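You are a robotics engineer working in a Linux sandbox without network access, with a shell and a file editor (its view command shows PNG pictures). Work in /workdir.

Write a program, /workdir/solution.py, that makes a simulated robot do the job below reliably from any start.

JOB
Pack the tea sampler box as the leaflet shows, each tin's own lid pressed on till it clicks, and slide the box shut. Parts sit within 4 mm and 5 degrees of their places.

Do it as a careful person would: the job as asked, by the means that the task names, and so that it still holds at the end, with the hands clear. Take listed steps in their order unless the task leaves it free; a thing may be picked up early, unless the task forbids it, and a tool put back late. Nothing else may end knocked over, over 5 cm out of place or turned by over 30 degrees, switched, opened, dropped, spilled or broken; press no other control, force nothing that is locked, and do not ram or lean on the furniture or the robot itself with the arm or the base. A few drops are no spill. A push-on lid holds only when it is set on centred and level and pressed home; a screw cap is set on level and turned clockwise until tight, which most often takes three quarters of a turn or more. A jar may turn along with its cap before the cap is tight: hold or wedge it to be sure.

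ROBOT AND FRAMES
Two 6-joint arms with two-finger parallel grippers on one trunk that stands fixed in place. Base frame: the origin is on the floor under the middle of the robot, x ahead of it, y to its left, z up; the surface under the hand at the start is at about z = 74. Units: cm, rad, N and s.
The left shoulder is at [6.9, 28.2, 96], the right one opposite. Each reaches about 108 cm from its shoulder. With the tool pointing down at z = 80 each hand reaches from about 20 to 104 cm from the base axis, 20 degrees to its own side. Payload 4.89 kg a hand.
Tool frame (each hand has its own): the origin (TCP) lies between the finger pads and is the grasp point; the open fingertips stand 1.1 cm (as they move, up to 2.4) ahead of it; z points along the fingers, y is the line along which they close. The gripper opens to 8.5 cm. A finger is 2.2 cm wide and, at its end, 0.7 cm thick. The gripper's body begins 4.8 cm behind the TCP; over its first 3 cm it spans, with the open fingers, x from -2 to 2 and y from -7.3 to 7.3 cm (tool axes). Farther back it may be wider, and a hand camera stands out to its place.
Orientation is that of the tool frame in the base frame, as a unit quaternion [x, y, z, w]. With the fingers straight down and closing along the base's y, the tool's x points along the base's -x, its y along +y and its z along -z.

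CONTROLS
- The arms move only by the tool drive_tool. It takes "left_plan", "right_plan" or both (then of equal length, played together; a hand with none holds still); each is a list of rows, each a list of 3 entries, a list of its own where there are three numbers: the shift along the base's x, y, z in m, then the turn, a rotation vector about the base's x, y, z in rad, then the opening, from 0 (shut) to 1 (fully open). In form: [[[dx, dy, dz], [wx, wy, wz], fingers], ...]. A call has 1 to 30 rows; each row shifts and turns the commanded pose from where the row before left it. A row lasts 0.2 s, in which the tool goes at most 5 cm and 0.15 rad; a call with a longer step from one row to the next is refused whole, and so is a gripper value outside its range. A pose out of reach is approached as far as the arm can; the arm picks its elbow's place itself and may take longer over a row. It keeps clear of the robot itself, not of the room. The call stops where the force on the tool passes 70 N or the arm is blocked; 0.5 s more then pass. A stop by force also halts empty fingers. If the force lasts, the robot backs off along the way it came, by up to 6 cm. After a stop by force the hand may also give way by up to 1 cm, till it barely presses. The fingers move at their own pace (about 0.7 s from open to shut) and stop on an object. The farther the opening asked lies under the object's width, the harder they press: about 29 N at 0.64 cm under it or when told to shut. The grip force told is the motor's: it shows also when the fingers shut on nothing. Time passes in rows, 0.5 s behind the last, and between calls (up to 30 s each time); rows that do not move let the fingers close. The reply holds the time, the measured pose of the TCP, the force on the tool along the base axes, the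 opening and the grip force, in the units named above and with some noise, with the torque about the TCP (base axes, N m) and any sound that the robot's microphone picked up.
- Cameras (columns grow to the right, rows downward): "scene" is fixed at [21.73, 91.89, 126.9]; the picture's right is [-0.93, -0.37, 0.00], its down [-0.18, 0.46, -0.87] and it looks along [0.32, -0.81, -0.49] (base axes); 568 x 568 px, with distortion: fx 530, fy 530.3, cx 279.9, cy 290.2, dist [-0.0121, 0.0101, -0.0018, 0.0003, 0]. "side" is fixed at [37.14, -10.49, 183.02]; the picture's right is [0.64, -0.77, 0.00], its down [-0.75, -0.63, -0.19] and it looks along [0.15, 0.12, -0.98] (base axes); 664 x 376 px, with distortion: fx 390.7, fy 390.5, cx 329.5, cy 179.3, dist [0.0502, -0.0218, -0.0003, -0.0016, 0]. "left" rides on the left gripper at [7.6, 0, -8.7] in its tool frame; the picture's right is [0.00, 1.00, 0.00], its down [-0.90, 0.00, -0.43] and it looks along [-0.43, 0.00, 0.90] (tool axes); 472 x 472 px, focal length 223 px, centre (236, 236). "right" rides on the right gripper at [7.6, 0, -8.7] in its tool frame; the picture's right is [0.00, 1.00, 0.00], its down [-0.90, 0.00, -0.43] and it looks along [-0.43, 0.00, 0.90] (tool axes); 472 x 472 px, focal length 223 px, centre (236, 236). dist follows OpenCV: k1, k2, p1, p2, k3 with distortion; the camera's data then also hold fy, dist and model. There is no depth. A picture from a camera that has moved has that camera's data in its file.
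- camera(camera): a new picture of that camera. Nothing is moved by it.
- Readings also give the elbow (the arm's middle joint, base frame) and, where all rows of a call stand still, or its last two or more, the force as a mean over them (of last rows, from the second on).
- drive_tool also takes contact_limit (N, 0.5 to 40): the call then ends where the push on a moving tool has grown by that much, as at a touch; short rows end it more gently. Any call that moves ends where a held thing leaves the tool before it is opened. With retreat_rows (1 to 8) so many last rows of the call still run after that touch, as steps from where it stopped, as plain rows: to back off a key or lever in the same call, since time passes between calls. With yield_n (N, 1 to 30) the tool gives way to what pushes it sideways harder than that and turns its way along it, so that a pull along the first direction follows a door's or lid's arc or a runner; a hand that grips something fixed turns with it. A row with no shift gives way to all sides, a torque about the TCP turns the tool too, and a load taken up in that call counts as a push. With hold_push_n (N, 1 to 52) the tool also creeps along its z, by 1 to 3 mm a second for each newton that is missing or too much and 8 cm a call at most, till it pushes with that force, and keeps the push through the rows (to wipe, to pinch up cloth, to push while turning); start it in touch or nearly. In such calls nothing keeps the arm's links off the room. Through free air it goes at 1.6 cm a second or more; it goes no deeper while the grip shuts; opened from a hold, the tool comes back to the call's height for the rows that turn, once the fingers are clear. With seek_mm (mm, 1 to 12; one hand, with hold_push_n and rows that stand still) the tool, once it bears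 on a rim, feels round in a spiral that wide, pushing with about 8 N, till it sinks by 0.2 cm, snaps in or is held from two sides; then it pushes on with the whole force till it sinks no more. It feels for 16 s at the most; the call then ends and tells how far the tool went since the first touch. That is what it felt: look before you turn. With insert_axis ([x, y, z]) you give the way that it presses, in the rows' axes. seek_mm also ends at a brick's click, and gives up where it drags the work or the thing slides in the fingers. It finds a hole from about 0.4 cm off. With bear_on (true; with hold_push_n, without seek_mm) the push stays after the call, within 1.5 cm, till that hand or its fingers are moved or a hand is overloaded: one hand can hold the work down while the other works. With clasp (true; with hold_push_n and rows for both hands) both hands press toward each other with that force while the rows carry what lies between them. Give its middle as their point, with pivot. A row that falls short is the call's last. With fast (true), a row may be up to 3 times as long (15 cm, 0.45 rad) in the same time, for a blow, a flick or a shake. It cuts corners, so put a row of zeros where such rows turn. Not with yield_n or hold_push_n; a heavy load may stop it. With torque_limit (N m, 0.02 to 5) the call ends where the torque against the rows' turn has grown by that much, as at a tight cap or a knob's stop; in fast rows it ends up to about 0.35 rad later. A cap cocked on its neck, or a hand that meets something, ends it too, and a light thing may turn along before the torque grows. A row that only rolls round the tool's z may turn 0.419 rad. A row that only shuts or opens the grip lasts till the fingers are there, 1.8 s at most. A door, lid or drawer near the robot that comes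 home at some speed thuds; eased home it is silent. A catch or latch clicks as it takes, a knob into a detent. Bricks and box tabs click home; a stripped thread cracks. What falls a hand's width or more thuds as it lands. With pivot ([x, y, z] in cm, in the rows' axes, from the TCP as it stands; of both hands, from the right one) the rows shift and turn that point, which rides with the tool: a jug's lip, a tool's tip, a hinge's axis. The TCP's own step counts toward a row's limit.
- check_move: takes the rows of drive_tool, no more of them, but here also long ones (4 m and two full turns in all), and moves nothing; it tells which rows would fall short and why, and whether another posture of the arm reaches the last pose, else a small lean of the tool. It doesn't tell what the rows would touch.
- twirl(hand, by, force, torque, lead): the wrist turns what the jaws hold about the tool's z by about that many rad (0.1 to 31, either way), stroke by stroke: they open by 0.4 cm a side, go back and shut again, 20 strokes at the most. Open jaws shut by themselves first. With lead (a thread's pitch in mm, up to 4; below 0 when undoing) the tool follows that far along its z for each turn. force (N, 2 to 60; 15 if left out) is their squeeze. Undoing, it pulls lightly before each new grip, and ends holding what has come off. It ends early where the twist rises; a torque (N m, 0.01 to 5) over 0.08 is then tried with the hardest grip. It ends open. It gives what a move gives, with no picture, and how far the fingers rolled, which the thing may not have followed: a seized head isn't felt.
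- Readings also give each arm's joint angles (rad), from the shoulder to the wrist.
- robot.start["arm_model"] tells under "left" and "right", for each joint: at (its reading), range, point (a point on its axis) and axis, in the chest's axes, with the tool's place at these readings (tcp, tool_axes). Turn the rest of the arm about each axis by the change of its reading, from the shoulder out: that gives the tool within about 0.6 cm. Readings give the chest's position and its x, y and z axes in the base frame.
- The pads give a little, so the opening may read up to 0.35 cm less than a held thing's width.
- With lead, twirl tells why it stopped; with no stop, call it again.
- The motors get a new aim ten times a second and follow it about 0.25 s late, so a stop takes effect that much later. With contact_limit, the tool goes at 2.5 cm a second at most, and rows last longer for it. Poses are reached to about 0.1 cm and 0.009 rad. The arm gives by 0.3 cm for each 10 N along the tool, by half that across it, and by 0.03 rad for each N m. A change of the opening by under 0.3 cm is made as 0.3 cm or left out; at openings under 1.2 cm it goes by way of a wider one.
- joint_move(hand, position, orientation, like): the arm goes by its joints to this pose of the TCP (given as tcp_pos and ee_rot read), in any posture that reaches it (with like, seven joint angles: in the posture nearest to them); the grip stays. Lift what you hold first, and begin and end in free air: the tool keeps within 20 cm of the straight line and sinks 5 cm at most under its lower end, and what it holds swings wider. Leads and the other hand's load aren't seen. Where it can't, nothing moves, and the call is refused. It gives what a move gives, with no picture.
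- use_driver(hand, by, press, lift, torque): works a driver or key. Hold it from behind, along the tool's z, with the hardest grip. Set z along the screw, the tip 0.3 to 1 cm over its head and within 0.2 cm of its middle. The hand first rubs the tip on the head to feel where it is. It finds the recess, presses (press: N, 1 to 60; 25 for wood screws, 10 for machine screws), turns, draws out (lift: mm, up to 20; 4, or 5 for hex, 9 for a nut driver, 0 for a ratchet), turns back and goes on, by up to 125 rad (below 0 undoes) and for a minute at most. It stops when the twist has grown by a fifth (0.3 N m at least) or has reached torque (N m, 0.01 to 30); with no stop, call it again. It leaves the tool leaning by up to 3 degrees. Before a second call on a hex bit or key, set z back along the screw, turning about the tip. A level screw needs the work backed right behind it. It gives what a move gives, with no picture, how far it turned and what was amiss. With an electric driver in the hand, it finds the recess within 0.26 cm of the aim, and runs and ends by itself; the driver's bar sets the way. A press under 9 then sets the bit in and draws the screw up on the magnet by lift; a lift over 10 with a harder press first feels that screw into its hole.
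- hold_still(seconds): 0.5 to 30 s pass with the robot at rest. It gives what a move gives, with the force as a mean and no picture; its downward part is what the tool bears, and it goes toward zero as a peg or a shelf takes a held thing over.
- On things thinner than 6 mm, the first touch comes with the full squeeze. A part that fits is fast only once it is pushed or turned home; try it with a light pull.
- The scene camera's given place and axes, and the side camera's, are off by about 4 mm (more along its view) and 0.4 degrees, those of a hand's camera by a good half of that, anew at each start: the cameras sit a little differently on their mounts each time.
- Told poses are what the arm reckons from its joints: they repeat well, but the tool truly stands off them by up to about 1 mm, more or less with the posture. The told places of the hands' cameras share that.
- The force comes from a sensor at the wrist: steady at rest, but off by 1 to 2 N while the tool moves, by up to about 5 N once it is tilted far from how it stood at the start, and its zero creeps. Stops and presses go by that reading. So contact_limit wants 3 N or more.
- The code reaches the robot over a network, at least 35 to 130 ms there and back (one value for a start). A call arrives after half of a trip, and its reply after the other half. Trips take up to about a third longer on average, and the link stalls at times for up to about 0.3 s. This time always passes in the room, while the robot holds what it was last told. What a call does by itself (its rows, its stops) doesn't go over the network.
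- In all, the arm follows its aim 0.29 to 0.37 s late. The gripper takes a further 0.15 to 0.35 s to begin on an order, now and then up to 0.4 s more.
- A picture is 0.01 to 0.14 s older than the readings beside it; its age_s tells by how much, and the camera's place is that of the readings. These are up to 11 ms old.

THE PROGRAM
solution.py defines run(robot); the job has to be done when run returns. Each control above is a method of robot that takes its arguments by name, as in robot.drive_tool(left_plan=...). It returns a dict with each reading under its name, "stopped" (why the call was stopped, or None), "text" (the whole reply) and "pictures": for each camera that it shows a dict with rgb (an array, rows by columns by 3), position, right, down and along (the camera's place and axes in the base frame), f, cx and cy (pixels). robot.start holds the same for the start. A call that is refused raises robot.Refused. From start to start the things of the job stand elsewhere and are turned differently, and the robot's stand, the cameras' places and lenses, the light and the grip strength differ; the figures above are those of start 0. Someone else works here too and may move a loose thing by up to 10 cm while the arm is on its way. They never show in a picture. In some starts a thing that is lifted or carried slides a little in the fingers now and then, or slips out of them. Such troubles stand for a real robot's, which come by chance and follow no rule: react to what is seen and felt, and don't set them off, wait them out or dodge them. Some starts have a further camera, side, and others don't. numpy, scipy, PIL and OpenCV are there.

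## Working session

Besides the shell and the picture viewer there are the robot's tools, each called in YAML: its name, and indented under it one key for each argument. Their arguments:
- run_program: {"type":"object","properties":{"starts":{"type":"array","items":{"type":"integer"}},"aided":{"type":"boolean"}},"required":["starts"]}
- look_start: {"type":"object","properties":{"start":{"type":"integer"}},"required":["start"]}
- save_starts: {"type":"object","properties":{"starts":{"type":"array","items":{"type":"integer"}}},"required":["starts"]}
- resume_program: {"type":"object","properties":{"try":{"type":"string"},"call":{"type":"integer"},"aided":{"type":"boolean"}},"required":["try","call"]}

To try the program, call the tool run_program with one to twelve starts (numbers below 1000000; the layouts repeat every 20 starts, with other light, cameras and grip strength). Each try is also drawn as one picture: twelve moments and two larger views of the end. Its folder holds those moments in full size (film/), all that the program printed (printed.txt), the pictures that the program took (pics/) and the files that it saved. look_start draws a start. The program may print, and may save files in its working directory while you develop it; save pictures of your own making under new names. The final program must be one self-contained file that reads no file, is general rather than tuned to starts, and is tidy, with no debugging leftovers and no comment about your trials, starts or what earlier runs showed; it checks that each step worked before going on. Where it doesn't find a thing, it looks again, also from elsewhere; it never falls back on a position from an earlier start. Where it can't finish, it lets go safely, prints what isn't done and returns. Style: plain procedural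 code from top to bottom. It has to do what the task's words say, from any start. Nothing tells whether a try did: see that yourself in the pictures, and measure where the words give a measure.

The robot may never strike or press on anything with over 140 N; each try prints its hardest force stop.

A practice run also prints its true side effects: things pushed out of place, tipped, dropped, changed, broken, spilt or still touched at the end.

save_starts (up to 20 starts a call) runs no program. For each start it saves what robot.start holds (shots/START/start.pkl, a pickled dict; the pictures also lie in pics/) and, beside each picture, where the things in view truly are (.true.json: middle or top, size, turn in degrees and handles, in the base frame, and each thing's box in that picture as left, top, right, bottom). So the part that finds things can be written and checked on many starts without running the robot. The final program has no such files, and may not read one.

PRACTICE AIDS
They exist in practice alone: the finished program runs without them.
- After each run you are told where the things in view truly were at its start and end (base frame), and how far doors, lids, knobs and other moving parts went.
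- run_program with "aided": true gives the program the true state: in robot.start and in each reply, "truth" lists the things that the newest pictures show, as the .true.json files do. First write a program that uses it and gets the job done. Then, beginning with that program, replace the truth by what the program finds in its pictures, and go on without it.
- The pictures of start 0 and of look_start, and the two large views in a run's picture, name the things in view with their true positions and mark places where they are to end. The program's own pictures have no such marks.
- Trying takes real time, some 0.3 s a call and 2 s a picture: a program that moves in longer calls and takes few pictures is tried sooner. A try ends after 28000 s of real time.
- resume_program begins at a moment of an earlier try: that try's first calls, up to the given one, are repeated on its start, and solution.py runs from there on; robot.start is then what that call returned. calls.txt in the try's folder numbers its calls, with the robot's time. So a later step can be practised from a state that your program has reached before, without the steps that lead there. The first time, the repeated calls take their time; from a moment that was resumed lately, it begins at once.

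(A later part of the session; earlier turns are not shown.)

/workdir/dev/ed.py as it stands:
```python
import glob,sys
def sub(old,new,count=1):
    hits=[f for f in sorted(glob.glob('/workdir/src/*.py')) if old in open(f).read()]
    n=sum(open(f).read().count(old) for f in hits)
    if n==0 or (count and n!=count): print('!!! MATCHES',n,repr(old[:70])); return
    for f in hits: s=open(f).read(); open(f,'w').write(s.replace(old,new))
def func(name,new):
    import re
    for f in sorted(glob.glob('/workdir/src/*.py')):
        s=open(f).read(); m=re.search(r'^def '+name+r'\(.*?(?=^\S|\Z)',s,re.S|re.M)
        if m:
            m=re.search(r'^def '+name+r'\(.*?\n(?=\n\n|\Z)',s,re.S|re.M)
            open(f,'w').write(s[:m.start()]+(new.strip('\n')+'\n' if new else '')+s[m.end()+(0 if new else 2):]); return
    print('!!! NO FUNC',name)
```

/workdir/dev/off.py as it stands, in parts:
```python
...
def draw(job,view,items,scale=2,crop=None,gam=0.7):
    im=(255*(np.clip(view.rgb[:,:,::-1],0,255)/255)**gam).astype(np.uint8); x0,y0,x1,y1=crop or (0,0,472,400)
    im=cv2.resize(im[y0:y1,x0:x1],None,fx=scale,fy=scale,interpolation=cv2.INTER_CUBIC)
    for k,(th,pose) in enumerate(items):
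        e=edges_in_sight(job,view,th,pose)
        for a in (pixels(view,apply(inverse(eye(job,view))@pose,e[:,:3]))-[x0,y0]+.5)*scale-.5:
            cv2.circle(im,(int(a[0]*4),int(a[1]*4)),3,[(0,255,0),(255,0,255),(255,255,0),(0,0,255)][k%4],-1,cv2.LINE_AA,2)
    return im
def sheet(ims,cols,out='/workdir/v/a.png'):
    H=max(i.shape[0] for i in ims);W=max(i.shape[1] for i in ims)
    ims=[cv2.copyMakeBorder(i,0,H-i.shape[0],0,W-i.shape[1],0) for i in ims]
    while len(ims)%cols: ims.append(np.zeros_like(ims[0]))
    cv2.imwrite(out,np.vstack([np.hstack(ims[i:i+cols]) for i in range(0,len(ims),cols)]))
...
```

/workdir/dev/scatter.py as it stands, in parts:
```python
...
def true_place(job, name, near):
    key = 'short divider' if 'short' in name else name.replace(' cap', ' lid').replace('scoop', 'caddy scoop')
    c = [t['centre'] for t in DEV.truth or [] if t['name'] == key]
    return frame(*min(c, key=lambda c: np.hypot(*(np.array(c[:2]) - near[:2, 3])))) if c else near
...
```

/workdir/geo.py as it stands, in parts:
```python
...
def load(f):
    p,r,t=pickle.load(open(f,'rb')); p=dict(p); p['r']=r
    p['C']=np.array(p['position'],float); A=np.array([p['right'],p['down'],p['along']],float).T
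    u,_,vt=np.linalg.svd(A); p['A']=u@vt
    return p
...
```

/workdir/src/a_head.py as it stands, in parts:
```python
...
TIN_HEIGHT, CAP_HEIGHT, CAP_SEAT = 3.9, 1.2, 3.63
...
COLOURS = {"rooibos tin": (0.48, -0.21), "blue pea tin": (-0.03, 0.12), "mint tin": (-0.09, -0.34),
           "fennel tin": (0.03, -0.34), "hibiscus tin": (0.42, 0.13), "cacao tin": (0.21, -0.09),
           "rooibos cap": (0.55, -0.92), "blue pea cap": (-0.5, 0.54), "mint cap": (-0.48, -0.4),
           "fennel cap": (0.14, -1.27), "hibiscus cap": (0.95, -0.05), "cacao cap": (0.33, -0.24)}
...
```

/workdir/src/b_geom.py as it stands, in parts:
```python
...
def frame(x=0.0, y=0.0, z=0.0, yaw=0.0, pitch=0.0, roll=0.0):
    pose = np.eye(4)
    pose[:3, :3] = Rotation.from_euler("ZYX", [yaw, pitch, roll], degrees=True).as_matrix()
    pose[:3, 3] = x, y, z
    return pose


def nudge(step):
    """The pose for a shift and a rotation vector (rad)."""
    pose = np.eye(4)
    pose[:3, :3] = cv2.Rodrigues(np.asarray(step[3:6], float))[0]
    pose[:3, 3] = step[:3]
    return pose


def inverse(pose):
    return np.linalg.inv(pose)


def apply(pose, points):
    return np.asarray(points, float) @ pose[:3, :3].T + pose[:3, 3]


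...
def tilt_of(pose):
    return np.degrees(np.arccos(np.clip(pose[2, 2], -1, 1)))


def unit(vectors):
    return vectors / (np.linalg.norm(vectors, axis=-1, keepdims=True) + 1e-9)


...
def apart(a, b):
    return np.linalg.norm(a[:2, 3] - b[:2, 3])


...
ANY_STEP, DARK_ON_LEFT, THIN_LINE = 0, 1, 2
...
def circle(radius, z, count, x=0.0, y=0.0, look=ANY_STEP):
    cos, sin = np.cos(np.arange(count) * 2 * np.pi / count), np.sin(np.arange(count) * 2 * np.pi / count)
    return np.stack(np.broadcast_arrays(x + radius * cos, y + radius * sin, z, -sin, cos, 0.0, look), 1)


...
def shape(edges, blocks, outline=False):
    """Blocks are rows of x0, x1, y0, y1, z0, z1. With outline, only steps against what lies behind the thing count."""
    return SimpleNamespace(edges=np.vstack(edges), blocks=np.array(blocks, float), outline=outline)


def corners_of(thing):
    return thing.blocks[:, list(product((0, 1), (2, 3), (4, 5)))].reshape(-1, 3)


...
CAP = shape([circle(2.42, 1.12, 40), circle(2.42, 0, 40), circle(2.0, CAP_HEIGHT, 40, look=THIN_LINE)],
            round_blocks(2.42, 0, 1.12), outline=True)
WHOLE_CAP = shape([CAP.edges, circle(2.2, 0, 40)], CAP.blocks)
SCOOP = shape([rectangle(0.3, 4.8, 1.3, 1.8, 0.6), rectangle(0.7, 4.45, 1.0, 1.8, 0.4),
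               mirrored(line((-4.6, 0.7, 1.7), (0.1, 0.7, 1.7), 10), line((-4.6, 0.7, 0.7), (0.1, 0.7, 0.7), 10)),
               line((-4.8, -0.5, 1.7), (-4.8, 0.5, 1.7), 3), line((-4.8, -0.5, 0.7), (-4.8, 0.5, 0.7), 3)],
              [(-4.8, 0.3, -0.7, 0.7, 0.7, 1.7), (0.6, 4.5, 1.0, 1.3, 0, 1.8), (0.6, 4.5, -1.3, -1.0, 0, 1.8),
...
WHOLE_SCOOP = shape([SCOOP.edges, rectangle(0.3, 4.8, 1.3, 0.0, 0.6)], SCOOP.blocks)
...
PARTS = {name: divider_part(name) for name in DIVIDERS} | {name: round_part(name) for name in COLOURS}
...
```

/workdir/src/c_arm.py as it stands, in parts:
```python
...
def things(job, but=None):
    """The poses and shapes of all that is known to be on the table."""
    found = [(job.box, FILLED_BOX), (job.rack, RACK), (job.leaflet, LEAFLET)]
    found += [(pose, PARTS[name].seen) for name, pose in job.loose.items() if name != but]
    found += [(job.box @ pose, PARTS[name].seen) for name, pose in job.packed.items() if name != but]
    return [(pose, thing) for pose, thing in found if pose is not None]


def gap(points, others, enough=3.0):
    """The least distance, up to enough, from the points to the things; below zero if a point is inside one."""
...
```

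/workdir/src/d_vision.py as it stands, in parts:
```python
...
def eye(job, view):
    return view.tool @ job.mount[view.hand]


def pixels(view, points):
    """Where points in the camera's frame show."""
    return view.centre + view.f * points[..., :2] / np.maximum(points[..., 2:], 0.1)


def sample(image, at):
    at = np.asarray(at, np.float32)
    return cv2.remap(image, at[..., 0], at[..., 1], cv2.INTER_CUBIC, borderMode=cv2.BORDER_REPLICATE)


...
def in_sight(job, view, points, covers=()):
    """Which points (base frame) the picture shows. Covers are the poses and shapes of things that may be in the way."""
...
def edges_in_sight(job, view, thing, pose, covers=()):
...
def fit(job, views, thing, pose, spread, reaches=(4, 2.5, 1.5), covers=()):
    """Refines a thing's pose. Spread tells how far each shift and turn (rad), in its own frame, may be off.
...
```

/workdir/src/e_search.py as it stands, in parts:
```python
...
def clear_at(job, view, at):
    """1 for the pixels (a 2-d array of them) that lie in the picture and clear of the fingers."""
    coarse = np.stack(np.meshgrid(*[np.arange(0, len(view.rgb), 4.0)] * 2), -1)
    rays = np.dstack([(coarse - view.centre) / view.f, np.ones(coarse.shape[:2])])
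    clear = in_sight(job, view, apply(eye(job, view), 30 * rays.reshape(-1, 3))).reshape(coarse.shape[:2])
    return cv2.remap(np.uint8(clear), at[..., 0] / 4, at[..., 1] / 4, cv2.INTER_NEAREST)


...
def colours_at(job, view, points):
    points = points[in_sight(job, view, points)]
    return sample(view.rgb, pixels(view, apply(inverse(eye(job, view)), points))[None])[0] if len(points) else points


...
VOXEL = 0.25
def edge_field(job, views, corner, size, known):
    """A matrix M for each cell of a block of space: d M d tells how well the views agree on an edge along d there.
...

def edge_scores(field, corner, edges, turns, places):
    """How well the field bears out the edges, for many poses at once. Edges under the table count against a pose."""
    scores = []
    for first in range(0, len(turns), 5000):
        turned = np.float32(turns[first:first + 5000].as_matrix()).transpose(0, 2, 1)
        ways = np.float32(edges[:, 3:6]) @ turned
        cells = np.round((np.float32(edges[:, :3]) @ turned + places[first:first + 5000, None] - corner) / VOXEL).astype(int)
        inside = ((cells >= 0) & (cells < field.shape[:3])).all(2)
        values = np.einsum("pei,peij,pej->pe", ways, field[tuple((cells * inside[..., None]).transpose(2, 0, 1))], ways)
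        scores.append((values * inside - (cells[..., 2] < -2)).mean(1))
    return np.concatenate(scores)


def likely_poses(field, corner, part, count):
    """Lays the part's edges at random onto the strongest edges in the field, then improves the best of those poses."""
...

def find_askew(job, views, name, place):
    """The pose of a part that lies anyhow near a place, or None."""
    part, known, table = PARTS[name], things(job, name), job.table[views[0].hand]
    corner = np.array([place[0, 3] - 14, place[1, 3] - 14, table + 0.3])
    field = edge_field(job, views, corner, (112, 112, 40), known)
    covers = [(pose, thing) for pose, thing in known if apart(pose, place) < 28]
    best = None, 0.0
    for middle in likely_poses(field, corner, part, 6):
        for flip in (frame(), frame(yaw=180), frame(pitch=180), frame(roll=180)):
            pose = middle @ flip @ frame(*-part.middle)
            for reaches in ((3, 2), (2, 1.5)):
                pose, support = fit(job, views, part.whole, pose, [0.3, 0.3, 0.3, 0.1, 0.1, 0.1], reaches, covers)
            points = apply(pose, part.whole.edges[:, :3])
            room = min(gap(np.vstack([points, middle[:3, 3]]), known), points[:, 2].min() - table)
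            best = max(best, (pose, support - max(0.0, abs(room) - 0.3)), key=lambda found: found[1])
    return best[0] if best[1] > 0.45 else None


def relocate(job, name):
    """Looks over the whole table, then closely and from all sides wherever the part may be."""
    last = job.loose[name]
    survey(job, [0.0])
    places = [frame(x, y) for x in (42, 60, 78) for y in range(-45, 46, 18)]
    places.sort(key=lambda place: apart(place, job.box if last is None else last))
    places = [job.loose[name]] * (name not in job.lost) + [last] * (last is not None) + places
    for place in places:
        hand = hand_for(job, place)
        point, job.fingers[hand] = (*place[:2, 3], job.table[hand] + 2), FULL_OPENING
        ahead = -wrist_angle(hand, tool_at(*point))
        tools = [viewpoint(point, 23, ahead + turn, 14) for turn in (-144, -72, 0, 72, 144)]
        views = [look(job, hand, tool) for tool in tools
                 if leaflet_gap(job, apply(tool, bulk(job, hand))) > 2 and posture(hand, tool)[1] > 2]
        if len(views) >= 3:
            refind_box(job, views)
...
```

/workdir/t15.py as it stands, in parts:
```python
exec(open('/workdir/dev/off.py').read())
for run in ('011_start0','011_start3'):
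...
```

```bash
cd /workdir; cat > dev/finds.py <<'E'
exec(open('/workdir/dev/off.py').read())
import time
def load_find(f):
    st,views,name,place=pickle.load(open(f,'rb')); job=SimpleNamespace(**st)
    for v in views: v.rgb=v.rgb.astype(np.float32)
    key='short divider' if 'short' in name else name.replace(' cap',' lid').replace('scoop','caddy scoop')
    c=[t for v in views for t in (getattr(v,'truth',None) or []) if t['name']==key]
    others=[apply(p,PARTS[n].middle)[:2] for n,p in job.loose.items() if p is not None and n!=name and 'short' in n] if 'short' in name else []
    c=[t for t in c if all(np.hypot(*(np.array(t['centre'][:2])-o))>1.0 for o in others)] or c
    t=min(c,key=lambda t:np.hypot(*(np.array(t['centre'][:2])-place[:2,3]))) if c else None
    return job,views,name,place,t
def find_files(pat): return sorted(glob.glob(f'/workdir/runs/{pat}*/find_*.pkl'),key=lambda f:(os.path.dirname(f),int(f.split('_')[-1][:-4])))
def tag(f): return f.split('/')[-2][:3]+'/'+f.split('/')[-2].split('start')[1]+'/'+f.split('_')[-1][:-4]
MID={'tin':(0,0,1.95),'lid':(0,0,.9)}
def errs(name,pose,t):
    if pose is None or t is None: return None
    p=PARTS[name]; c=apply(pose,MID.get(p.kind,p.middle))
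    return round(float(np.linalg.norm(c-t['centre'])),2), round(float(tilt_of(pose)-t.get('tilt',0)))
def tile(job,v,name,pose,point,text,half=None,size=260):
    half=half or {'long':110,'short':75,'lid':135,'scoop':65}.get(PARTS[name].kind,48)
    x,y=pixels(v,apply(inverse(eye(job,v)),point)).astype(int); x=int(np.clip(x,half,472-half)); y=int(np.clip(y,half,472-half))
    im=draw(job,v,[] if pose is None else [(PARTS[name].whole,pose)],size/2/half,(x-half,y-half,x+half,y+half))
    cv2.putText(im,text,(2,12),0,.42,(0,0,255),1); return im
E
cat > t16.py <<'E'
exec(open('dev/finds.py').read())
F=find_files(sys.argv[1]); ims=[]
for f,g in zip(F,F[1:]+[None]):
    job,views,name,place,t=load_find(f)
    pose=(pickle.load(open(g,'rb'))[0] if g and os.path.dirname(g)==os.path.dirname(f) else pickle.load(open(max(glob.glob(os.path.dirname(f)+'/state_*.pkl'),key=lambda f:int(f.split('_')[-1][:-4])),'rb')))['loose'].get(name)
    print(tag(f),name,len(views),t and (np.round(apply(inverse(job.box),t['centre']),1).tolist(),t.get('tilt')),errs(name,pose,t),None if pose is None else round(tilt_of(pose)))
    point=np.array(t['centre']) if t else apply(pose if pose is not None else place,(0,0,0))
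    ims.append(tile(job,views[2],name,pose,point,tag(f)+' '+name))
sheet(ims,6)
E
python3 t16.py 014_start42
```

```text
014/42/92 long divider 9 ([4.7, -3.0, 3.5], 90) (0.16, 1) 91
014/42/132 first short divider 9 ([2.6, -1.6, 3.9], 80) (0.17, -1) 79
014/42/174 second short divider 9 ([5.6, -0.0, 3.7], 91) (0.2, 0) 91
014/42/213 third short divider 9 ([4.5, -11.9, 0.6], 90) (0.08, 0) 90
014/42/252 rooibos tin 9 ([-14.6, 2.2, 2.3], 90) None None
014/42/290 blue pea tin 9 ([-26.2, -1.5, 1.9], 0) (0.14, 0) 0
014/42/330 mint tin 9 ([-7.5, -1.8, 2.5], 180) (0.11, 0) 180
014/42/369 fennel tin 9 ([-7.2, 3.0, 2.9], 90) None None
014/42/409 hibiscus tin 9 ([-6.0, 10.3, 1.9], 0) (0.14, 1) 1
014/42/449 cacao tin 9 ([-3.5, -2.4, 3.6], 89) None None
014/42/488 rooibos cap 9 ([-21.1, -3.3, 0.6], 180) (0.11, -1) 179
014/42/527 blue pea cap 9 None None 4
014/42/565 mint cap 9 ([-7.4, -3.9, 6.2], 28) (0.09, 1) 29
014/42/605 fennel cap 9 None None 14
014/42/644 hibiscus cap 9 ([-1.8, -2.9, 5.2], 48) (5.75, -31) 17
014/42/683 cacao cap 9 None None 171
014/42/722 scoop 9 ([18.1, -4.3, 0.9], 178) (0.24, -166) 12
014/42/761 sliding lid 9 ([23.5, -0.4, 4.2], 17) (0.16, 0) 17
```

View /workdir/v/a.png

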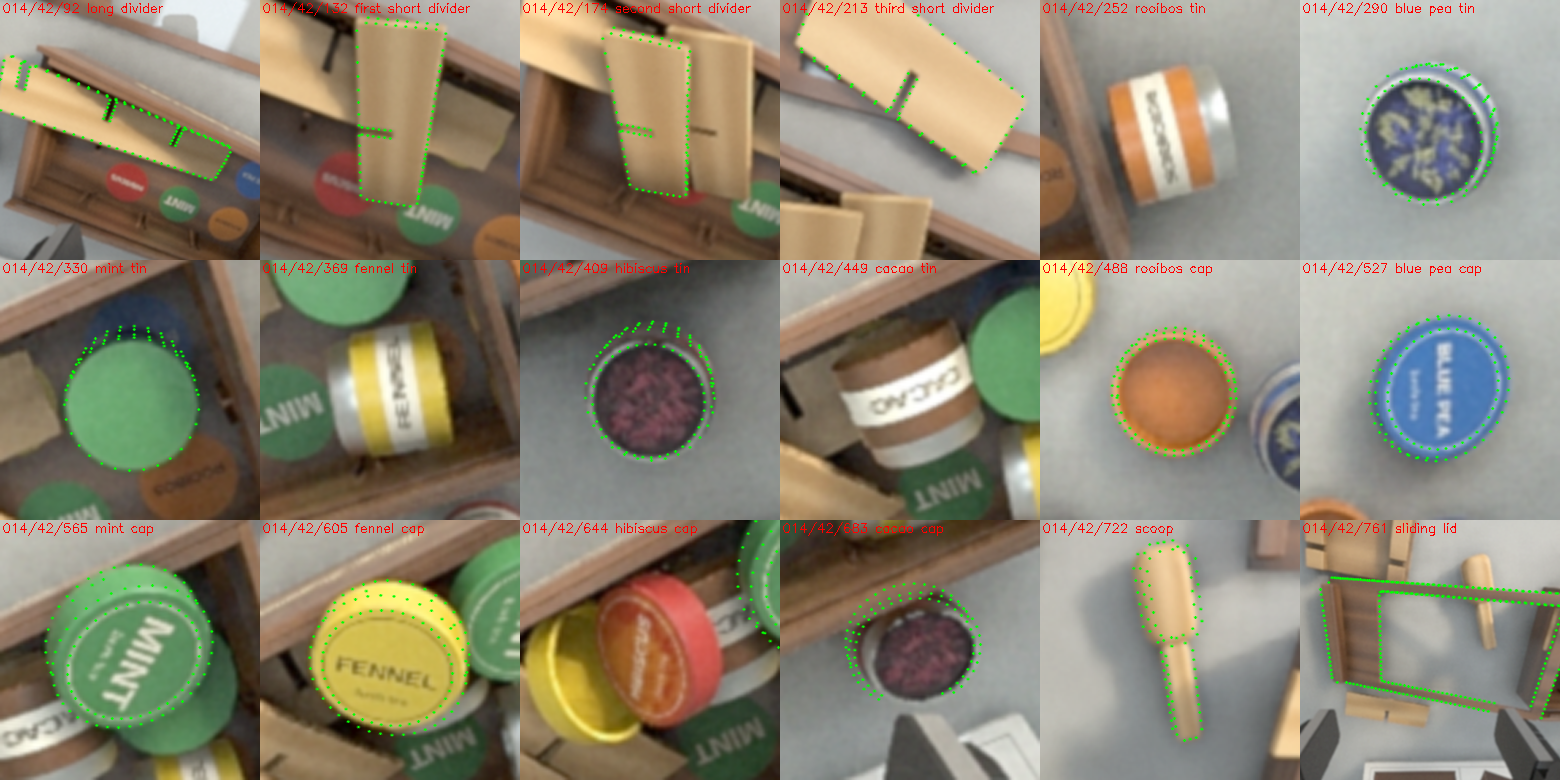

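```bash
cd /workdir; python3 t16.py 014_start45 | cut -c8-; cat > t17.py <<'E'
exec(open('dev/finds.py').read())
for c in sys.argv[2].split(','):
    job,views,name,place,t=load_find(glob.glob(f'runs/{sys.argv[1]}*/find_{c}.pkl')[0])
    part, known, table = PARTS[name], things(job, name), job.table[views[0].hand]
    corner = np.array([place[0, 3] - 14, place[1, 3] - 14, table + 0.3])
    field = edge_field(job, views, corner, (112, 112, 40), known)
    covers = [(pose, thing) for pose, thing in known if apart(pose, place) < 28]
    print(name)
    for middle in likely_poses(field, corner, part, 6):
        row=[]
        for flip in (frame(), frame(pitch=180)):
            pose = middle @ flip @ frame(*-part.middle)
            for reaches in ((3, 2), (2, 1.5)):
                pose, support = fit(job, views, part.whole, pose, [0.3, 0.3, 0.3, 0.1, 0.1, 0.1], reaches, covers)
            points = apply(pose, part.whole.edges[:, :3])
            row.append((errs(name,pose,t),round(support,2),round(float(min(gap(points, known), points[:, 2].min() - table)),2)))
        print('  ',row)
E
python3 t17.py 014_start42 252,369
```

```text
92 long divider 9 ([19.2, -4.7, 3.0], 92) (0.08, 1) 93
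133 first short divider 9 ([8.8, -7.6, 1.5], 37) (0.17, -6) 31
173 second short divider 9 ([15.0, -8.4, 2.6], 40) (0.11, 0) 40
214 third short divider 9 ([15.9, -10.9, 3.0], 38) (0.08, 1) 39
253 rooibos tin 9 ([-27.8, -1.8, 1.8], 0) (0.19, 1) 1
291 blue pea tin 9 ([-20.0, -6.4, 1.8], 0) (0.16, 1) 1
331 mint tin 9 ([-2.4, -1.5, 2.8], 90) (0.11, 0) 90
369 fennel tin 9 ([-14.4, -9.6, 1.8], 0) (0.14, 0) 0
409 hibiscus tin 9 ([-4.7, 1.7, 2.4], 0) (0.17, 0) 0
447 cacao tin 9 ([-5.8, 6.1, 8.0], 0) (0.15, 0) 0
488 rooibos cap 9 ([-27.0, 5.9, 0.5], 0) (0.09, 3) 3
528 blue pea cap 9 None None 176
566 mint cap 9 ([-9.4, -5.9, 6.7], 0) (0.11, 1) 1
604 fennel cap 9 None None 141
643 hibiscus cap 9 ([-18.6, -0.6, 1.2], 17) (0.08, 2) 19
682 cacao cap 9 None None 25
722 scoop 9 ([14.6, 13.6, 0.9], 0) (0.18, 3) 3
762 sliding lid 9 ([15.4, -7.7, 5.7], 20) (0.12, 0) 20
rooibos tin
   [((9.65, 71), 0.44, -0.31), ((9.56, -73), 0.35, 0.63)]
   [((9.59, -74), 0.42, -0.19), ((9.83, 76), 0.52, -0.79)]
   [((9.88, 72), 0.46, -0.41), ((9.68, -72), 0.38, -0.05)]
   [((10.12, -75), 0.42, -0.73), ((10.46, 76), 0.46, -1.58)]
fennel tin
   [((13.52, -74), 0.43, -0.17), ((13.8, 74), 0.46, -0.79)]
   [((9.21, -90), 0.86, -0.13), ((9.37, 88), 0.74, -0.89)]
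   [((13.43, 76), 0.39, -0.12), ((13.31, -77), 0.31, 0.89)]
   [((13.25, 64), 0.36, -0.41), ((12.94, -64), 0.31, 0.14)]
   [((14.0, -69), 0.36, -1.02), ((14.28, 72), 0.39, -1.48)]
   [((12.76, 66), 0.36, 0.23), ((12.56, -67), 0.31, 1.17)]
```

View /workdir/v/a.png

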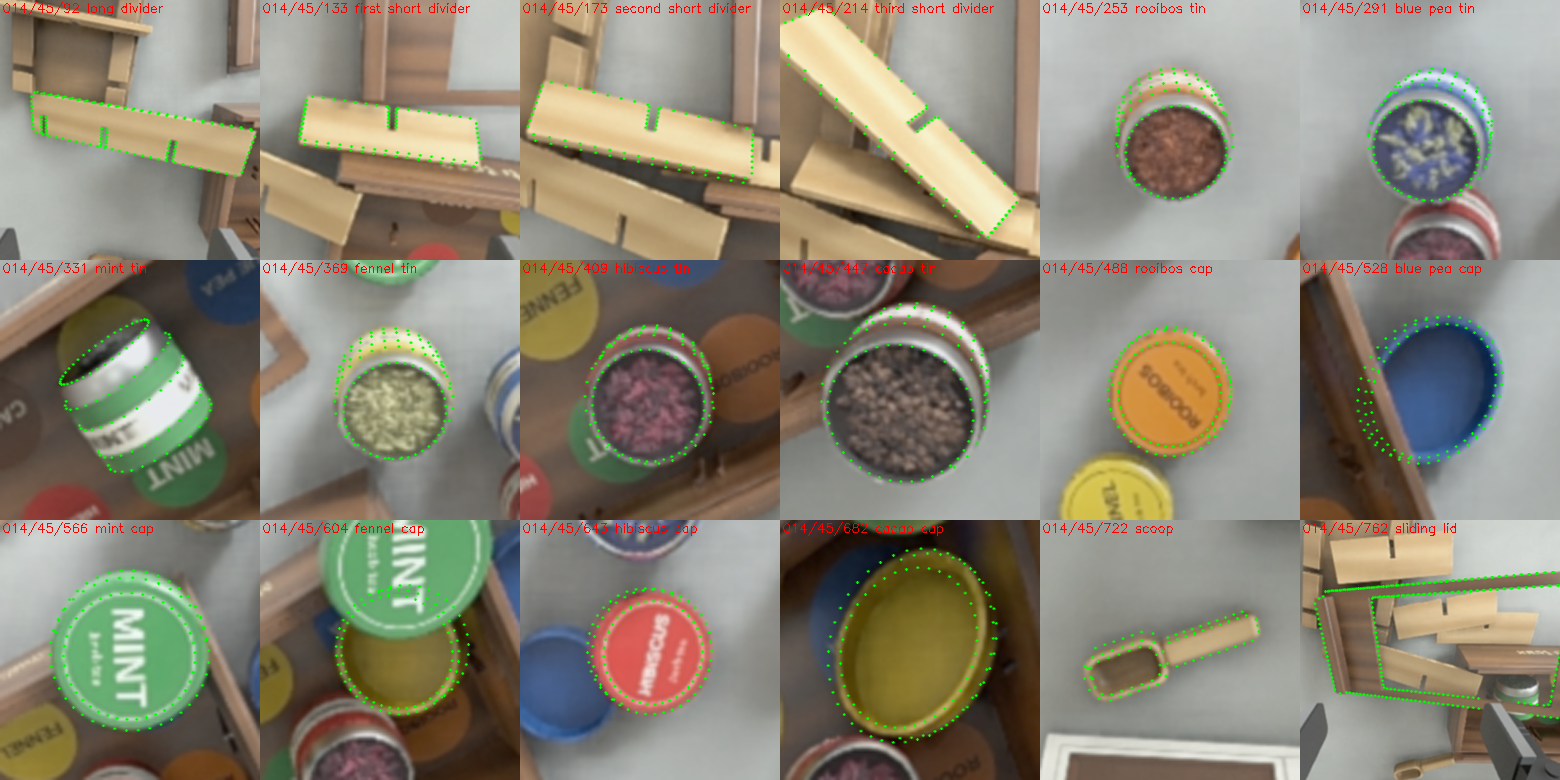

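```bash
cd /workdir; python3 - <<'E'
exec(open('dev/ed.py').read())
func("edge_field",'''
def slants(view):
    """The edges in a picture, as complex numbers with twice the direction across them."""
    along_y, along_x = np.gradient(cv2.GaussianBlur(view.rgb, (0, 0), 0.6), axis=(0, 1))
    doubled = ((along_x + 1j * along_y) ** 2).sum(2)
    doubled /= np.abs(doubled) + 30
    return np.float32(np.dstack([doubled.real, doubled.imag]))


def edge_field(job, views, corner, size, known):
    """A matrix M for each cell of a block of space: d M d tells how well the views agree on an edge along d there.
    Cells on the known things are left empty, cells inside them speak against any edge."""
    points = corner + VOXEL * np.indices(size, np.float32).reshape(3, -1).T
    field, count = np.zeros((len(points), 3, 3), np.float32), 0.5
    for view in views:
        camera = eye(job, view)
        local = apply(inverse(camera), points).astype(np.float32)
        at = pixels(view, local).astype(np.float32).reshape(size[0], -1, 2)
        doubled, clear = sample(view.slants, at).reshape(-1, 2) @ np.complex64([1, 1j]), clear_at(job, view, at).ravel()
        cos, sin = np.cos(np.angle(doubled) / 2), np.sin(np.angle(doubled) / 2)
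        normal = unit(np.c_[cos, sin, -(cos * local[:, 0] + sin * local[:, 1]) / local[:, 2]])
        for sign, vectors in ((1, np.cross(normal, unit(local))), (-1, normal)):
            vectors = np.float32(vectors @ camera[:3, :3].T * np.sqrt(np.abs(doubled) * clear)[:, None])
            field += sign * vectors[:, :, None] * vectors[:, None, :]
        count = count + clear
    field /= np.float32(np.maximum(count, 3))[:, None, None]
    for (pose, thing), (margin, value) in product(known, ((0.25, 0.0), (-0.15, -0.5))):
        local = apply(inverse(pose), points)
        near = np.flatnonzero(((local > corners_of(thing).min(0) - 0.3) & (local < corners_of(thing).max(0) + 0.3)).all(1))
        for block in thing.blocks:
            inside = ((local[near] > block[0::2] - margin) & (local[near] < block[1::2] + margin)).all(1)
            field[near[inside]] = value * np.eye(3)
    return field.reshape(*size, 3, 3)
''')
func("edge_scores",'''
def edge_scores(field, corner, edges, turns, places):
    """How well the field bears out the edges, for many poses at once. The upper edges count most."""
    scores = []
    for first in range(0, len(turns), 5000):
        turned = np.float32(turns[first:first + 5000].as_matrix()).transpose(0, 2, 1)
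        points, ways = np.float32(edges[:, :3]) @ turned, np.float32(edges[:, 3:6]) @ turned
        cells = np.round((points + places[first:first + 5000, None] - corner) / VOXEL).astype(int)
        inside = ((cells >= 0) & (cells < field.shape[:3])).all(2)
        values = np.einsum("pei,peij,pej->pe", ways, field[tuple((cells * inside[..., None]).transpose(2, 0, 1))], ways)
        weights = np.clip(1 + points[..., 2] / 2, 0.2, 1.5)
        scores.append((values * inside * weights - (cells[..., 2] < -2)).mean(1))
    return np.concatenate(scores)
''')
func("likely_poses",'''
def spread_out(places, scores, size, each):
    """The indices of the best few in each cube of this size, the best first."""
    order = np.argsort(-scores)
    _, cubes = np.unique(np.floor(places[order] / size) @ (1e6, 1e3, 1), return_inverse=True)
    by_cube = np.argsort(cubes, kind="stable")
    ranks = np.arange(len(order)) - np.searchsorted(cubes[by_cube], cubes[by_cube])
    return order[np.sort(by_cube[ranks < each])]


def likely_poses(field, corner, part, count):
    """Lays the part's edges at random onto the strongest edges in the field, then improves the best of those poses."""
    chance = np.random.default_rng(0)
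    edges = part.whole.edges[chance.permutation(len(part.whole.edges))[:70]] - [*part.middle, 0, 0, 0, 0]
    cells = np.argwhere(((field ** 2).sum((3, 4)) > 0.08) & (np.trace(field, axis1=3, axis2=4) > -1))
    if len(cells) < 30:
        return []
    strengths, ways = np.linalg.eigh(field[tuple(cells.T)])
    seeds = chance.choice(spread_out(cells, strengths[:, 2], 8, 25)[:3000], 200000)
    own, seen = edges[chance.integers(len(edges), size=len(seeds))], ways[seeds, :, 2]
    turns = (Rotation.from_rotvec(seen * chance.uniform(-np.pi, np.pi, (len(seeds), 1)))
             * Rotation.from_rotvec(np.pi * unit(own[:, 3:6] + seen * chance.choice((-1, 1), (len(seeds), 1)))))
    places = corner + VOXEL * cells[seeds] - turns.apply(own[:, :3])
    best = spread_out(places, edge_scores(field, corner, edges, turns, places), 1.5, 6)[:600]
    turns, places, size = turns[best], places[best], np.abs(edges[:, :3]).max()
    scores = edge_scores(field, corner, edges, turns, places)
    for scatter in np.linspace(0.3, 0.04, 150):
        tried_turns = Rotation.from_rotvec(chance.normal(0, scatter / size, places.shape)) * turns
        tried_places = places + chance.normal(0, 0.7 * scatter, places.shape)
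        tried = edge_scores(field, corner, edges, tried_turns, tried_places)
        better = tried > scores
        turns = Rotation.from_quat(np.where(better[:, None], tried_turns.as_quat(), turns.as_quat()))
        places[better], scores[better] = tried_places[better], tried[better]
    return [nudge(np.r_[places[index], turns[index].as_rotvec()]) for index in spread_out(places, scores, 1.5, 1)[:count]]


def hue_match(job, views, name, pose, covers):
    """The share of a tin's or cap's painted surface that shows the right hue."""
    paint, wanted = PAINT[name[-3:]], np.array(COLOURS[name[:-3] + "cap"])
    points, hits = apply(pose, paint), [np.zeros(5)]
    for view in views:
        colours = colours_at(job, view, points[in_sight(job, view, points, [(pose, PARTS[name].whole), *covers])])
        colours = colours / job.grey[view.hand] + 0.03
        hues = np.log(colours[:, [0, 2]] / colours[:, 1:2])
        hits.append((unit(hues) @ unit(wanted) > 0.95) & (np.linalg.norm(hues, axis=1) > 0.3 * np.linalg.norm(wanted)))
    return np.concatenate(hits).mean()


def likeness(job, views, name, pose, covers):
    """How well the views bear out a part at this pose: near 0 for a chance match, over 0.4 for the part itself."""
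    values = [np.zeros(8 * len(views))]
    for view in views:
        edges, to_camera = edges_in_sight(job, view, PARTS[name].whole, pose, covers), inverse(eye(job, view)) @ pose
        edges = edges[edges[:, 6] != THIN_LINE]
        if len(edges):
            at = pixels(view, apply(to_camera, edges[:, :3]))
            along = unit(pixels(view, apply(to_camera, edges[:, :3] + 0.02 * edges[:, 3:6])) - at) @ (1, 1j)
            values.append(-(sample(view.slants, at[None])[0] @ (1, 1j) * np.conj(along) ** 2).real)
    return np.concatenate(values).mean()


def laid_flat(name, pose, table):
    """The nearest pose in which the part rests on the table, and which of its axes then points up."""
    part, up = PARTS[name], pose[2, :3]
    pose = pose @ frame(yaw=np.degrees(np.arctan2(up[1], up[0])) * (name in COLOURS))
    axis = np.abs(pose[2, :3]).argmax()
    upright, middle = pose[:3, axis] * np.sign(pose[2, axis]), apply(pose, part.middle)
    pose = nudge([0, 0, 0, *np.pi * unit(upright + (0, 0, 1))]) @ nudge([0, 0, 0, *np.pi * upright]) @ pose
    shift = middle - apply(pose, part.middle)
    return frame(*shift[:2], table - apply(pose, part.whole.edges[:, :3])[:, 2].min()) @ pose, np.eye(3)[axis]
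''')
func("find_askew",'''
def find_askew(job, views, name, place):
    """The pose of a part that lies anyhow near a place, or None. It has to rest on the table or touch another thing."""
    part, table = PARTS[name], job.table[views[0].hand]
    known = [(pose, thing) for pose, thing in things(job, name) if apart(pose, place) < 36]
    corner = np.array([place[0, 3] - 14, place[1, 3] - 14, table + 0.3])
    for view in views:
        view.slants = slants(view)

    def tried(pose, spread=(0.3, 0.3, 0.3, 0.1, 0.1, 0.1)):
        pose, support = fit(job, views, part.whole, pose, spread, (3, 2, 1.5), known)
        points = apply(pose, np.vstack([part.whole.edges[:, :3], part.middle]))
        room = min(gap(points, known), points[:, 2].min() - table)
        hue = hue_match(job, views, name, pose, known) if name in COLOURS else 1.0
        return SimpleNamespace(pose=pose, like=likeness(job, views, name, pose, known), support=support, room=room, hue=hue, near=gap(points, known), flat=spread[2]!=0.3 or spread[0]!=0.3 or spread[1]!=0.3)

    def value(t):
        return t.like + 0.3 * t.support + 0.3 * min(t.hue, 0.6) - max(0.0, abs(t.room) - 0.3)

    middles = likely_poses(edge_field(job, views, corner, (112, 112, 44), known), corner, part, 24)
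    first = sorted((tried(middle @ frame(*-part.middle)) for middle in middles), key=lambda t: -value(t))
    trials = []
    for t in first[:4]:
        for flip in (frame(), frame(yaw=180), frame(pitch=180), frame(roll=180))[::2 if name in COLOURS else 1]:
            free = tried(t.pose @ frame(*part.middle) @ flip @ frame(*-part.middle))
            pose, up = laid_flat(name, free.pose, table)
            trials += [free, tried(pose, np.r_[0.3 - 0.27 * up, 0.003 + 0.1 * up])]
    job.trials, job.first = trials, first
    trials = [t for t in trials if t.flat or t.near < 0.4]
    best = max(trials, key=lambda t: value(t) + 0.03 * t.flat)
    job.best = best
    return best.pose
''')
sub("WHOLE_CAP = shape([CAP.edges, circle(2.2, 0, 40)], CAP.blocks)\n","""WHOLE_CAP = shape([CAP.edges, circle(2.2, 0, 40)], CAP.blocks)
PAINT = {"tin": np.vstack([circle(2.3, 0.45, 16), circle(2.3, 2.6, 16), circle(1.5, 0, 12)])[:, :3],
         "cap": np.vstack([circle(1.6, z, 12) for z in (0, CAP_HEIGHT)] + [circle(2.42, 0.6, 12)])[:, :3]}
""")
E
cat > t18.py <<'E'
exec(open('dev/finds.py').read())
F=find_files(sys.argv[1]); k=int(sys.argv[2]); sel=eval(os.environ.get('SEL','slice(None)'))
for f in F[k::2]:
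    job,views,name,place,t=load_find(f); t0=time.time(); views=views[sel] if isinstance(sel,slice) else [views[i] for i in sel if i<len(views)]
    pose=find_askew(job,views,name,place); b=job.best
    c=apply(b.pose,PARTS[name].middle)
    def desc(t): return f"L{t.like:.2f} S{t.support:.2f} H{t.hue:.2f} r{t.room:.1f}{' flat' if t.flat else ''}"
    far=[x for x in job.first if np.linalg.norm(apply(x.pose,PARTS[name].middle)-c)>2]
    flip=[x for x in job.trials if np.linalg.norm(apply(x.pose,PARTS[name].middle)-c)<2 and abs(np.trace((inverse(x.pose)@b.pose)[:3,:3]) if name not in COLOURS else 2+x.pose[:3,2]@b.pose[:3,2])<1.5]
    print(tag(f),name[:14].ljust(14),errs(name,pose,t),round(tilt_of(b.pose)),desc(b),'| far',far and desc(far[0]),'| flip',flip and desc(max(flip,key=lambda x:x.like+.3*x.support)),f'{time.time()-t0:.0f}s',flush=True)
    pickle.dump(pose,open(f.replace('find_','pose_'),'wb'))
E
cat > par.sh <<'E'
export OMP_NUM_THREADS=1; (python3 $1 "$2" 0 > v/o0.txt 2>&1 & python3 $1 "$2" 1 > v/o1.txt 2>&1; wait); cat v/o0.txt v/o1.txt | sort -t/ -k1,1 -k2,2n -k3,3n
E
bash par.sh t18.py 014
```

```text
014/42/92 long divider   (0.16, 1) 91 L0.81 S0.82 H1.00 r0.1 | far L0.63 S0.67 H1.00 r0.1 | flip L0.50 S0.62 H1.00 r0.1 17s
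014/42/132 first short di (0.17, -1) 79 L0.75 S0.79 H1.00 r-0.0 | far L0.48 S0.53 H1.00 r-0.2 | flip L0.75 S0.79 H1.00 r-0.0 14s
014/42/174 second short d (0.2, 0) 91 L0.72 S0.74 H1.00 r-0.0 | far L0.54 S0.60 H1.00 r-0.2 | flip L0.72 S0.74 H1.00 r-0.0 15s
014/42/213 third short di (0.08, 0) 90 L0.82 S0.83 H1.00 r0.0 | far L0.68 S0.63 H1.00 r-0.2 | flip L0.82 S0.83 H1.00 r0.0 14s
014/42/252 rooibos tin    (1.75, 1) 91 L0.41 S0.77 H0.24 r-0.2 | far L0.41 S0.42 H0.00 r0.2 | flip L0.44 S0.47 H0.07 r-0.0 15s
014/42/290 blue pea tin   (0.11, 0) 0 L0.74 S0.83 H0.26 r0.1 flat | far L0.40 S0.37 H0.00 r-0.1 | flip L0.64 S0.71 H0.18 r-0.8 13s
014/42/330 mint tin       (8.09, -90) 90 L0.63 S0.73 H0.00 r0.1 flat | far L0.52 S0.39 H0.31 r0.5 | flip L0.59 S0.56 H0.00 r-0.0 flat 15s
014/42/369 fennel tin     (7.38, 0) 90 L0.65 S0.78 H0.00 r0.0 flat | far L0.37 S0.27 H0.39 r0.0 | flip L0.61 S0.52 H0.00 r-0.0 flat 14s
014/42/409 hibiscus tin   (0.11, 0) 0 L0.68 S0.81 H0.21 r0.1 flat | far L0.56 S0.61 H0.00 r0.1 | flip L0.57 S0.72 H0.15 r-0.9 13s
014/42/449 cacao tin      (11.99, 1) 90 L0.64 S0.73 H0.84 r0.0 flat | far L0.39 S0.43 H0.34 r-0.3 | flip L0.57 S0.50 H0.81 r-0.0 flat 14s
014/42/488 rooibos cap    (0.1, 0) 180 L0.84 S0.84 H0.36 r0.1 flat | far L0.83 S0.52 H0.06 r-0.4 | flip L0.80 S0.76 H0.38 r0.1 11s
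014/42/527 blue pea cap   None 0 L0.80 S0.76 H0.86 r-0.0 flat | far L0.69 S0.45 H0.00 r-0.2 | flip L0.82 S0.68 H0.86 r-0.4 11s
014/42/565 mint cap       (0.11, 123) 151 L0.68 S0.61 H0.93 r-0.0 | far L0.69 S0.55 H0.01 r-0.3 | flip L0.62 S0.78 H0.92 r-0.0 12s
014/42/605 fennel cap     None 21 L0.74 S0.73 H0.94 r-0.1 | far L0.57 S0.61 H0.00 r-0.0 | flip L0.77 S0.59 H0.93 r-0.1 12s
014/42/644 hibiscus cap   (2.28, 77) 125 L0.54 S0.79 H0.01 r-0.2 | far L0.56 S0.60 H0.00 r-0.3 | flip L0.55 S0.61 H0.01 r-0.2 12s
014/42/683 cacao cap      None 126 L0.54 S0.77 H0.08 r-0.2 | far L0.37 S0.41 H0.62 r0.2 | flip L0.56 S0.62 H0.10 r-0.1 12s
014/42/722 scoop          (0.21, -178) 0 L0.65 S0.61 H1.00 r-0.1 flat | far L0.39 S0.37 H1.00 r-0.2 | flip L0.64 S0.57 H1.00 r-0.4 11s
014/42/761 sliding lid    (0.16, 0) 17 L0.77 S0.76 H1.00 r-0.0 | far L0.67 S0.72 H1.00 r0.2 | flip L0.73 S0.73 H1.00 r-1.3 19s
014/45/92 long divider   (0.07, 1) 93 L0.83 S0.92 H1.00 r0.0 | far L0.51 S0.60 H1.00 r-0.2 | flip L0.66 S0.76 H1.00 r0.0 11s
014/45/133 first short di (0.17, -6) 31 L0.80 S0.78 H1.00 r-0.1 | far L0.70 S0.62 H1.00 r-0.3 | flip L0.80 S0.78 H1.00 r-0.1 10s
014/45/173 second short d (0.11, 0) 40 L0.78 S0.94 H1.00 r-0.2 | far L0.48 S0.53 H1.00 r-0.1 | flip L0.78 S0.94 H1.00 r-0.2 11s
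014/45/214 third short di (0.08, 1) 39 L0.80 S0.91 H1.00 r-0.1 | far L0.52 S0.62 H1.00 r-0.2 | flip L0.80 S0.91 H1.00 r-0.1 11s
014/45/253 rooibos tin    (0.17, 0) 0 L0.80 S0.86 H0.15 r0.1 flat | far L0.44 S0.41 H0.46 r-0.1 | flip L0.70 S0.75 H0.09 r-0.9 13s
014/45/291 blue pea tin   (0.15, 0) 0 L0.73 S0.85 H0.32 r0.1 flat | far L0.45 S0.45 H0.00 r-0.3 | flip L0.64 S0.68 H0.19 r-0.8 13s
014/45/331 mint tin       (1.98, -5) 85 L0.35 S0.36 H0.59 r-0.2 | far L0.37 S0.47 H0.00 r-0.1 | flip L0.30 S0.41 H0.39 r-0.3 11s
014/45/369 fennel tin     (0.12, 0) 0 L0.74 S0.87 H0.26 r0.1 flat | far L0.41 S0.46 H0.00 r-0.3 | flip L0.65 S0.74 H0.24 r-0.8 12s
014/45/409 hibiscus tin   (0.16, 1) 1 L0.68 S0.82 H0.25 r-0.6 | far L0.40 S0.40 H0.00 r-0.0 | flip L0.56 S0.69 H0.18 r-0.7 13s
014/45/447 cacao tin      (0.16, 0) 0 L0.79 S0.86 H0.62 r0.1 | far L0.34 S0.36 H0.61 r-0.4 | flip L0.66 S0.71 H0.60 r-0.3 13s
014/45/488 rooibos cap    (0.09, 0) 0 L0.83 S0.79 H0.71 r-0.0 flat | far L0.64 S0.46 H0.02 r-0.1 | flip L0.84 S0.63 H0.71 r-0.1 flat 10s
014/45/528 blue pea cap   None 180 L0.75 S0.82 H0.81 r0.0 flat | far L0.42 S0.36 H0.00 r0.0 | flip L0.67 S0.69 H0.79 r-0.0 flat 13s
014/45/566 mint cap       (0.11, 1) 1 L0.73 S0.80 H0.85 r-0.0 | far L0.49 S0.57 H0.47 r-0.1 | flip L0.75 S0.60 H0.84 r-0.1 11s
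014/45/604 fennel cap     None 141 L0.73 S0.88 H0.89 r0.1 | far L0.71 S0.74 H0.02 r-0.5 | flip L0.71 S0.74 H0.90 r0.1 13s
014/45/643 hibiscus cap   (0.08, 2) 19 L0.80 S0.77 H0.87 r-0.1 | far L0.58 S0.41 H0.00 r-0.2 | flip L0.82 S0.70 H0.85 r-0.3 12s
014/45/682 cacao cap      None 90 L0.54 S0.61 H0.54 r-0.1 flat | far L0.38 S0.47 H0.61 r-0.1 | flip L0.57 S0.63 H0.52 r-0.2 13s
014/45/722 scoop          (0.09, 0) 0 L0.76 S0.68 H1.00 r-0.0 flat | far L0.49 S0.45 H1.00 r0.3 | flip L0.72 S0.71 H1.00 r-0.1 12s
014/45/762 sliding lid    (0.12, 0) 20 L0.74 S0.83 H1.00 r-0.2 | far L0.52 S0.65 H1.00 r-0.2 | flip L0.72 S0.79 H1.00 r-0.6 20s
```

```bash
cd /workdir; cat > t19.py <<'E'
exec(open('dev/finds.py').read())
ims=[]
for f in ('runs/014_start42/find_722.pkl','runs/014_start45/find_722.pkl'):
    job,views,name,place,t=load_find(f); pose=pickle.load(open(f.replace('find_','pose_'),'rb'))
    if '42' in f: pose=pose@frame(z=1.8,roll=180)
    pose=fit(job,views,WHOLE_SCOOP,pose,[.3,.3,.3,.1,.1,.1])[0]; print(pose[2,3],tilt_of(pose),t)
    for k in (5,6,7,8): ims.append(tile(job,views[k],name,pose if k%2 else None,np.array(t['centre']),str(k),55,390))
sheet(ims,4)
E
python3 t19.py
```

```text
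75.86399254296954 175.4248929461419 {'name': 'caddy scoop', 'centre': [57.4, -21.1, 74.9], 'size': [2.6, 9.6, 1.8], 'yaw': 108.0, 'tilt': 178, 'foot_top_z': [73.8, 76.0]}
73.84798962916263 2.747142938693891 {'name': 'caddy scoop', 'centre': [79.7, -22.3, 74.9], 'size': [2.6, 9.6, 1.8], 'yaw': 23.0, 'tilt': 0, 'foot_top_z': [74.0, 75.8]}
```

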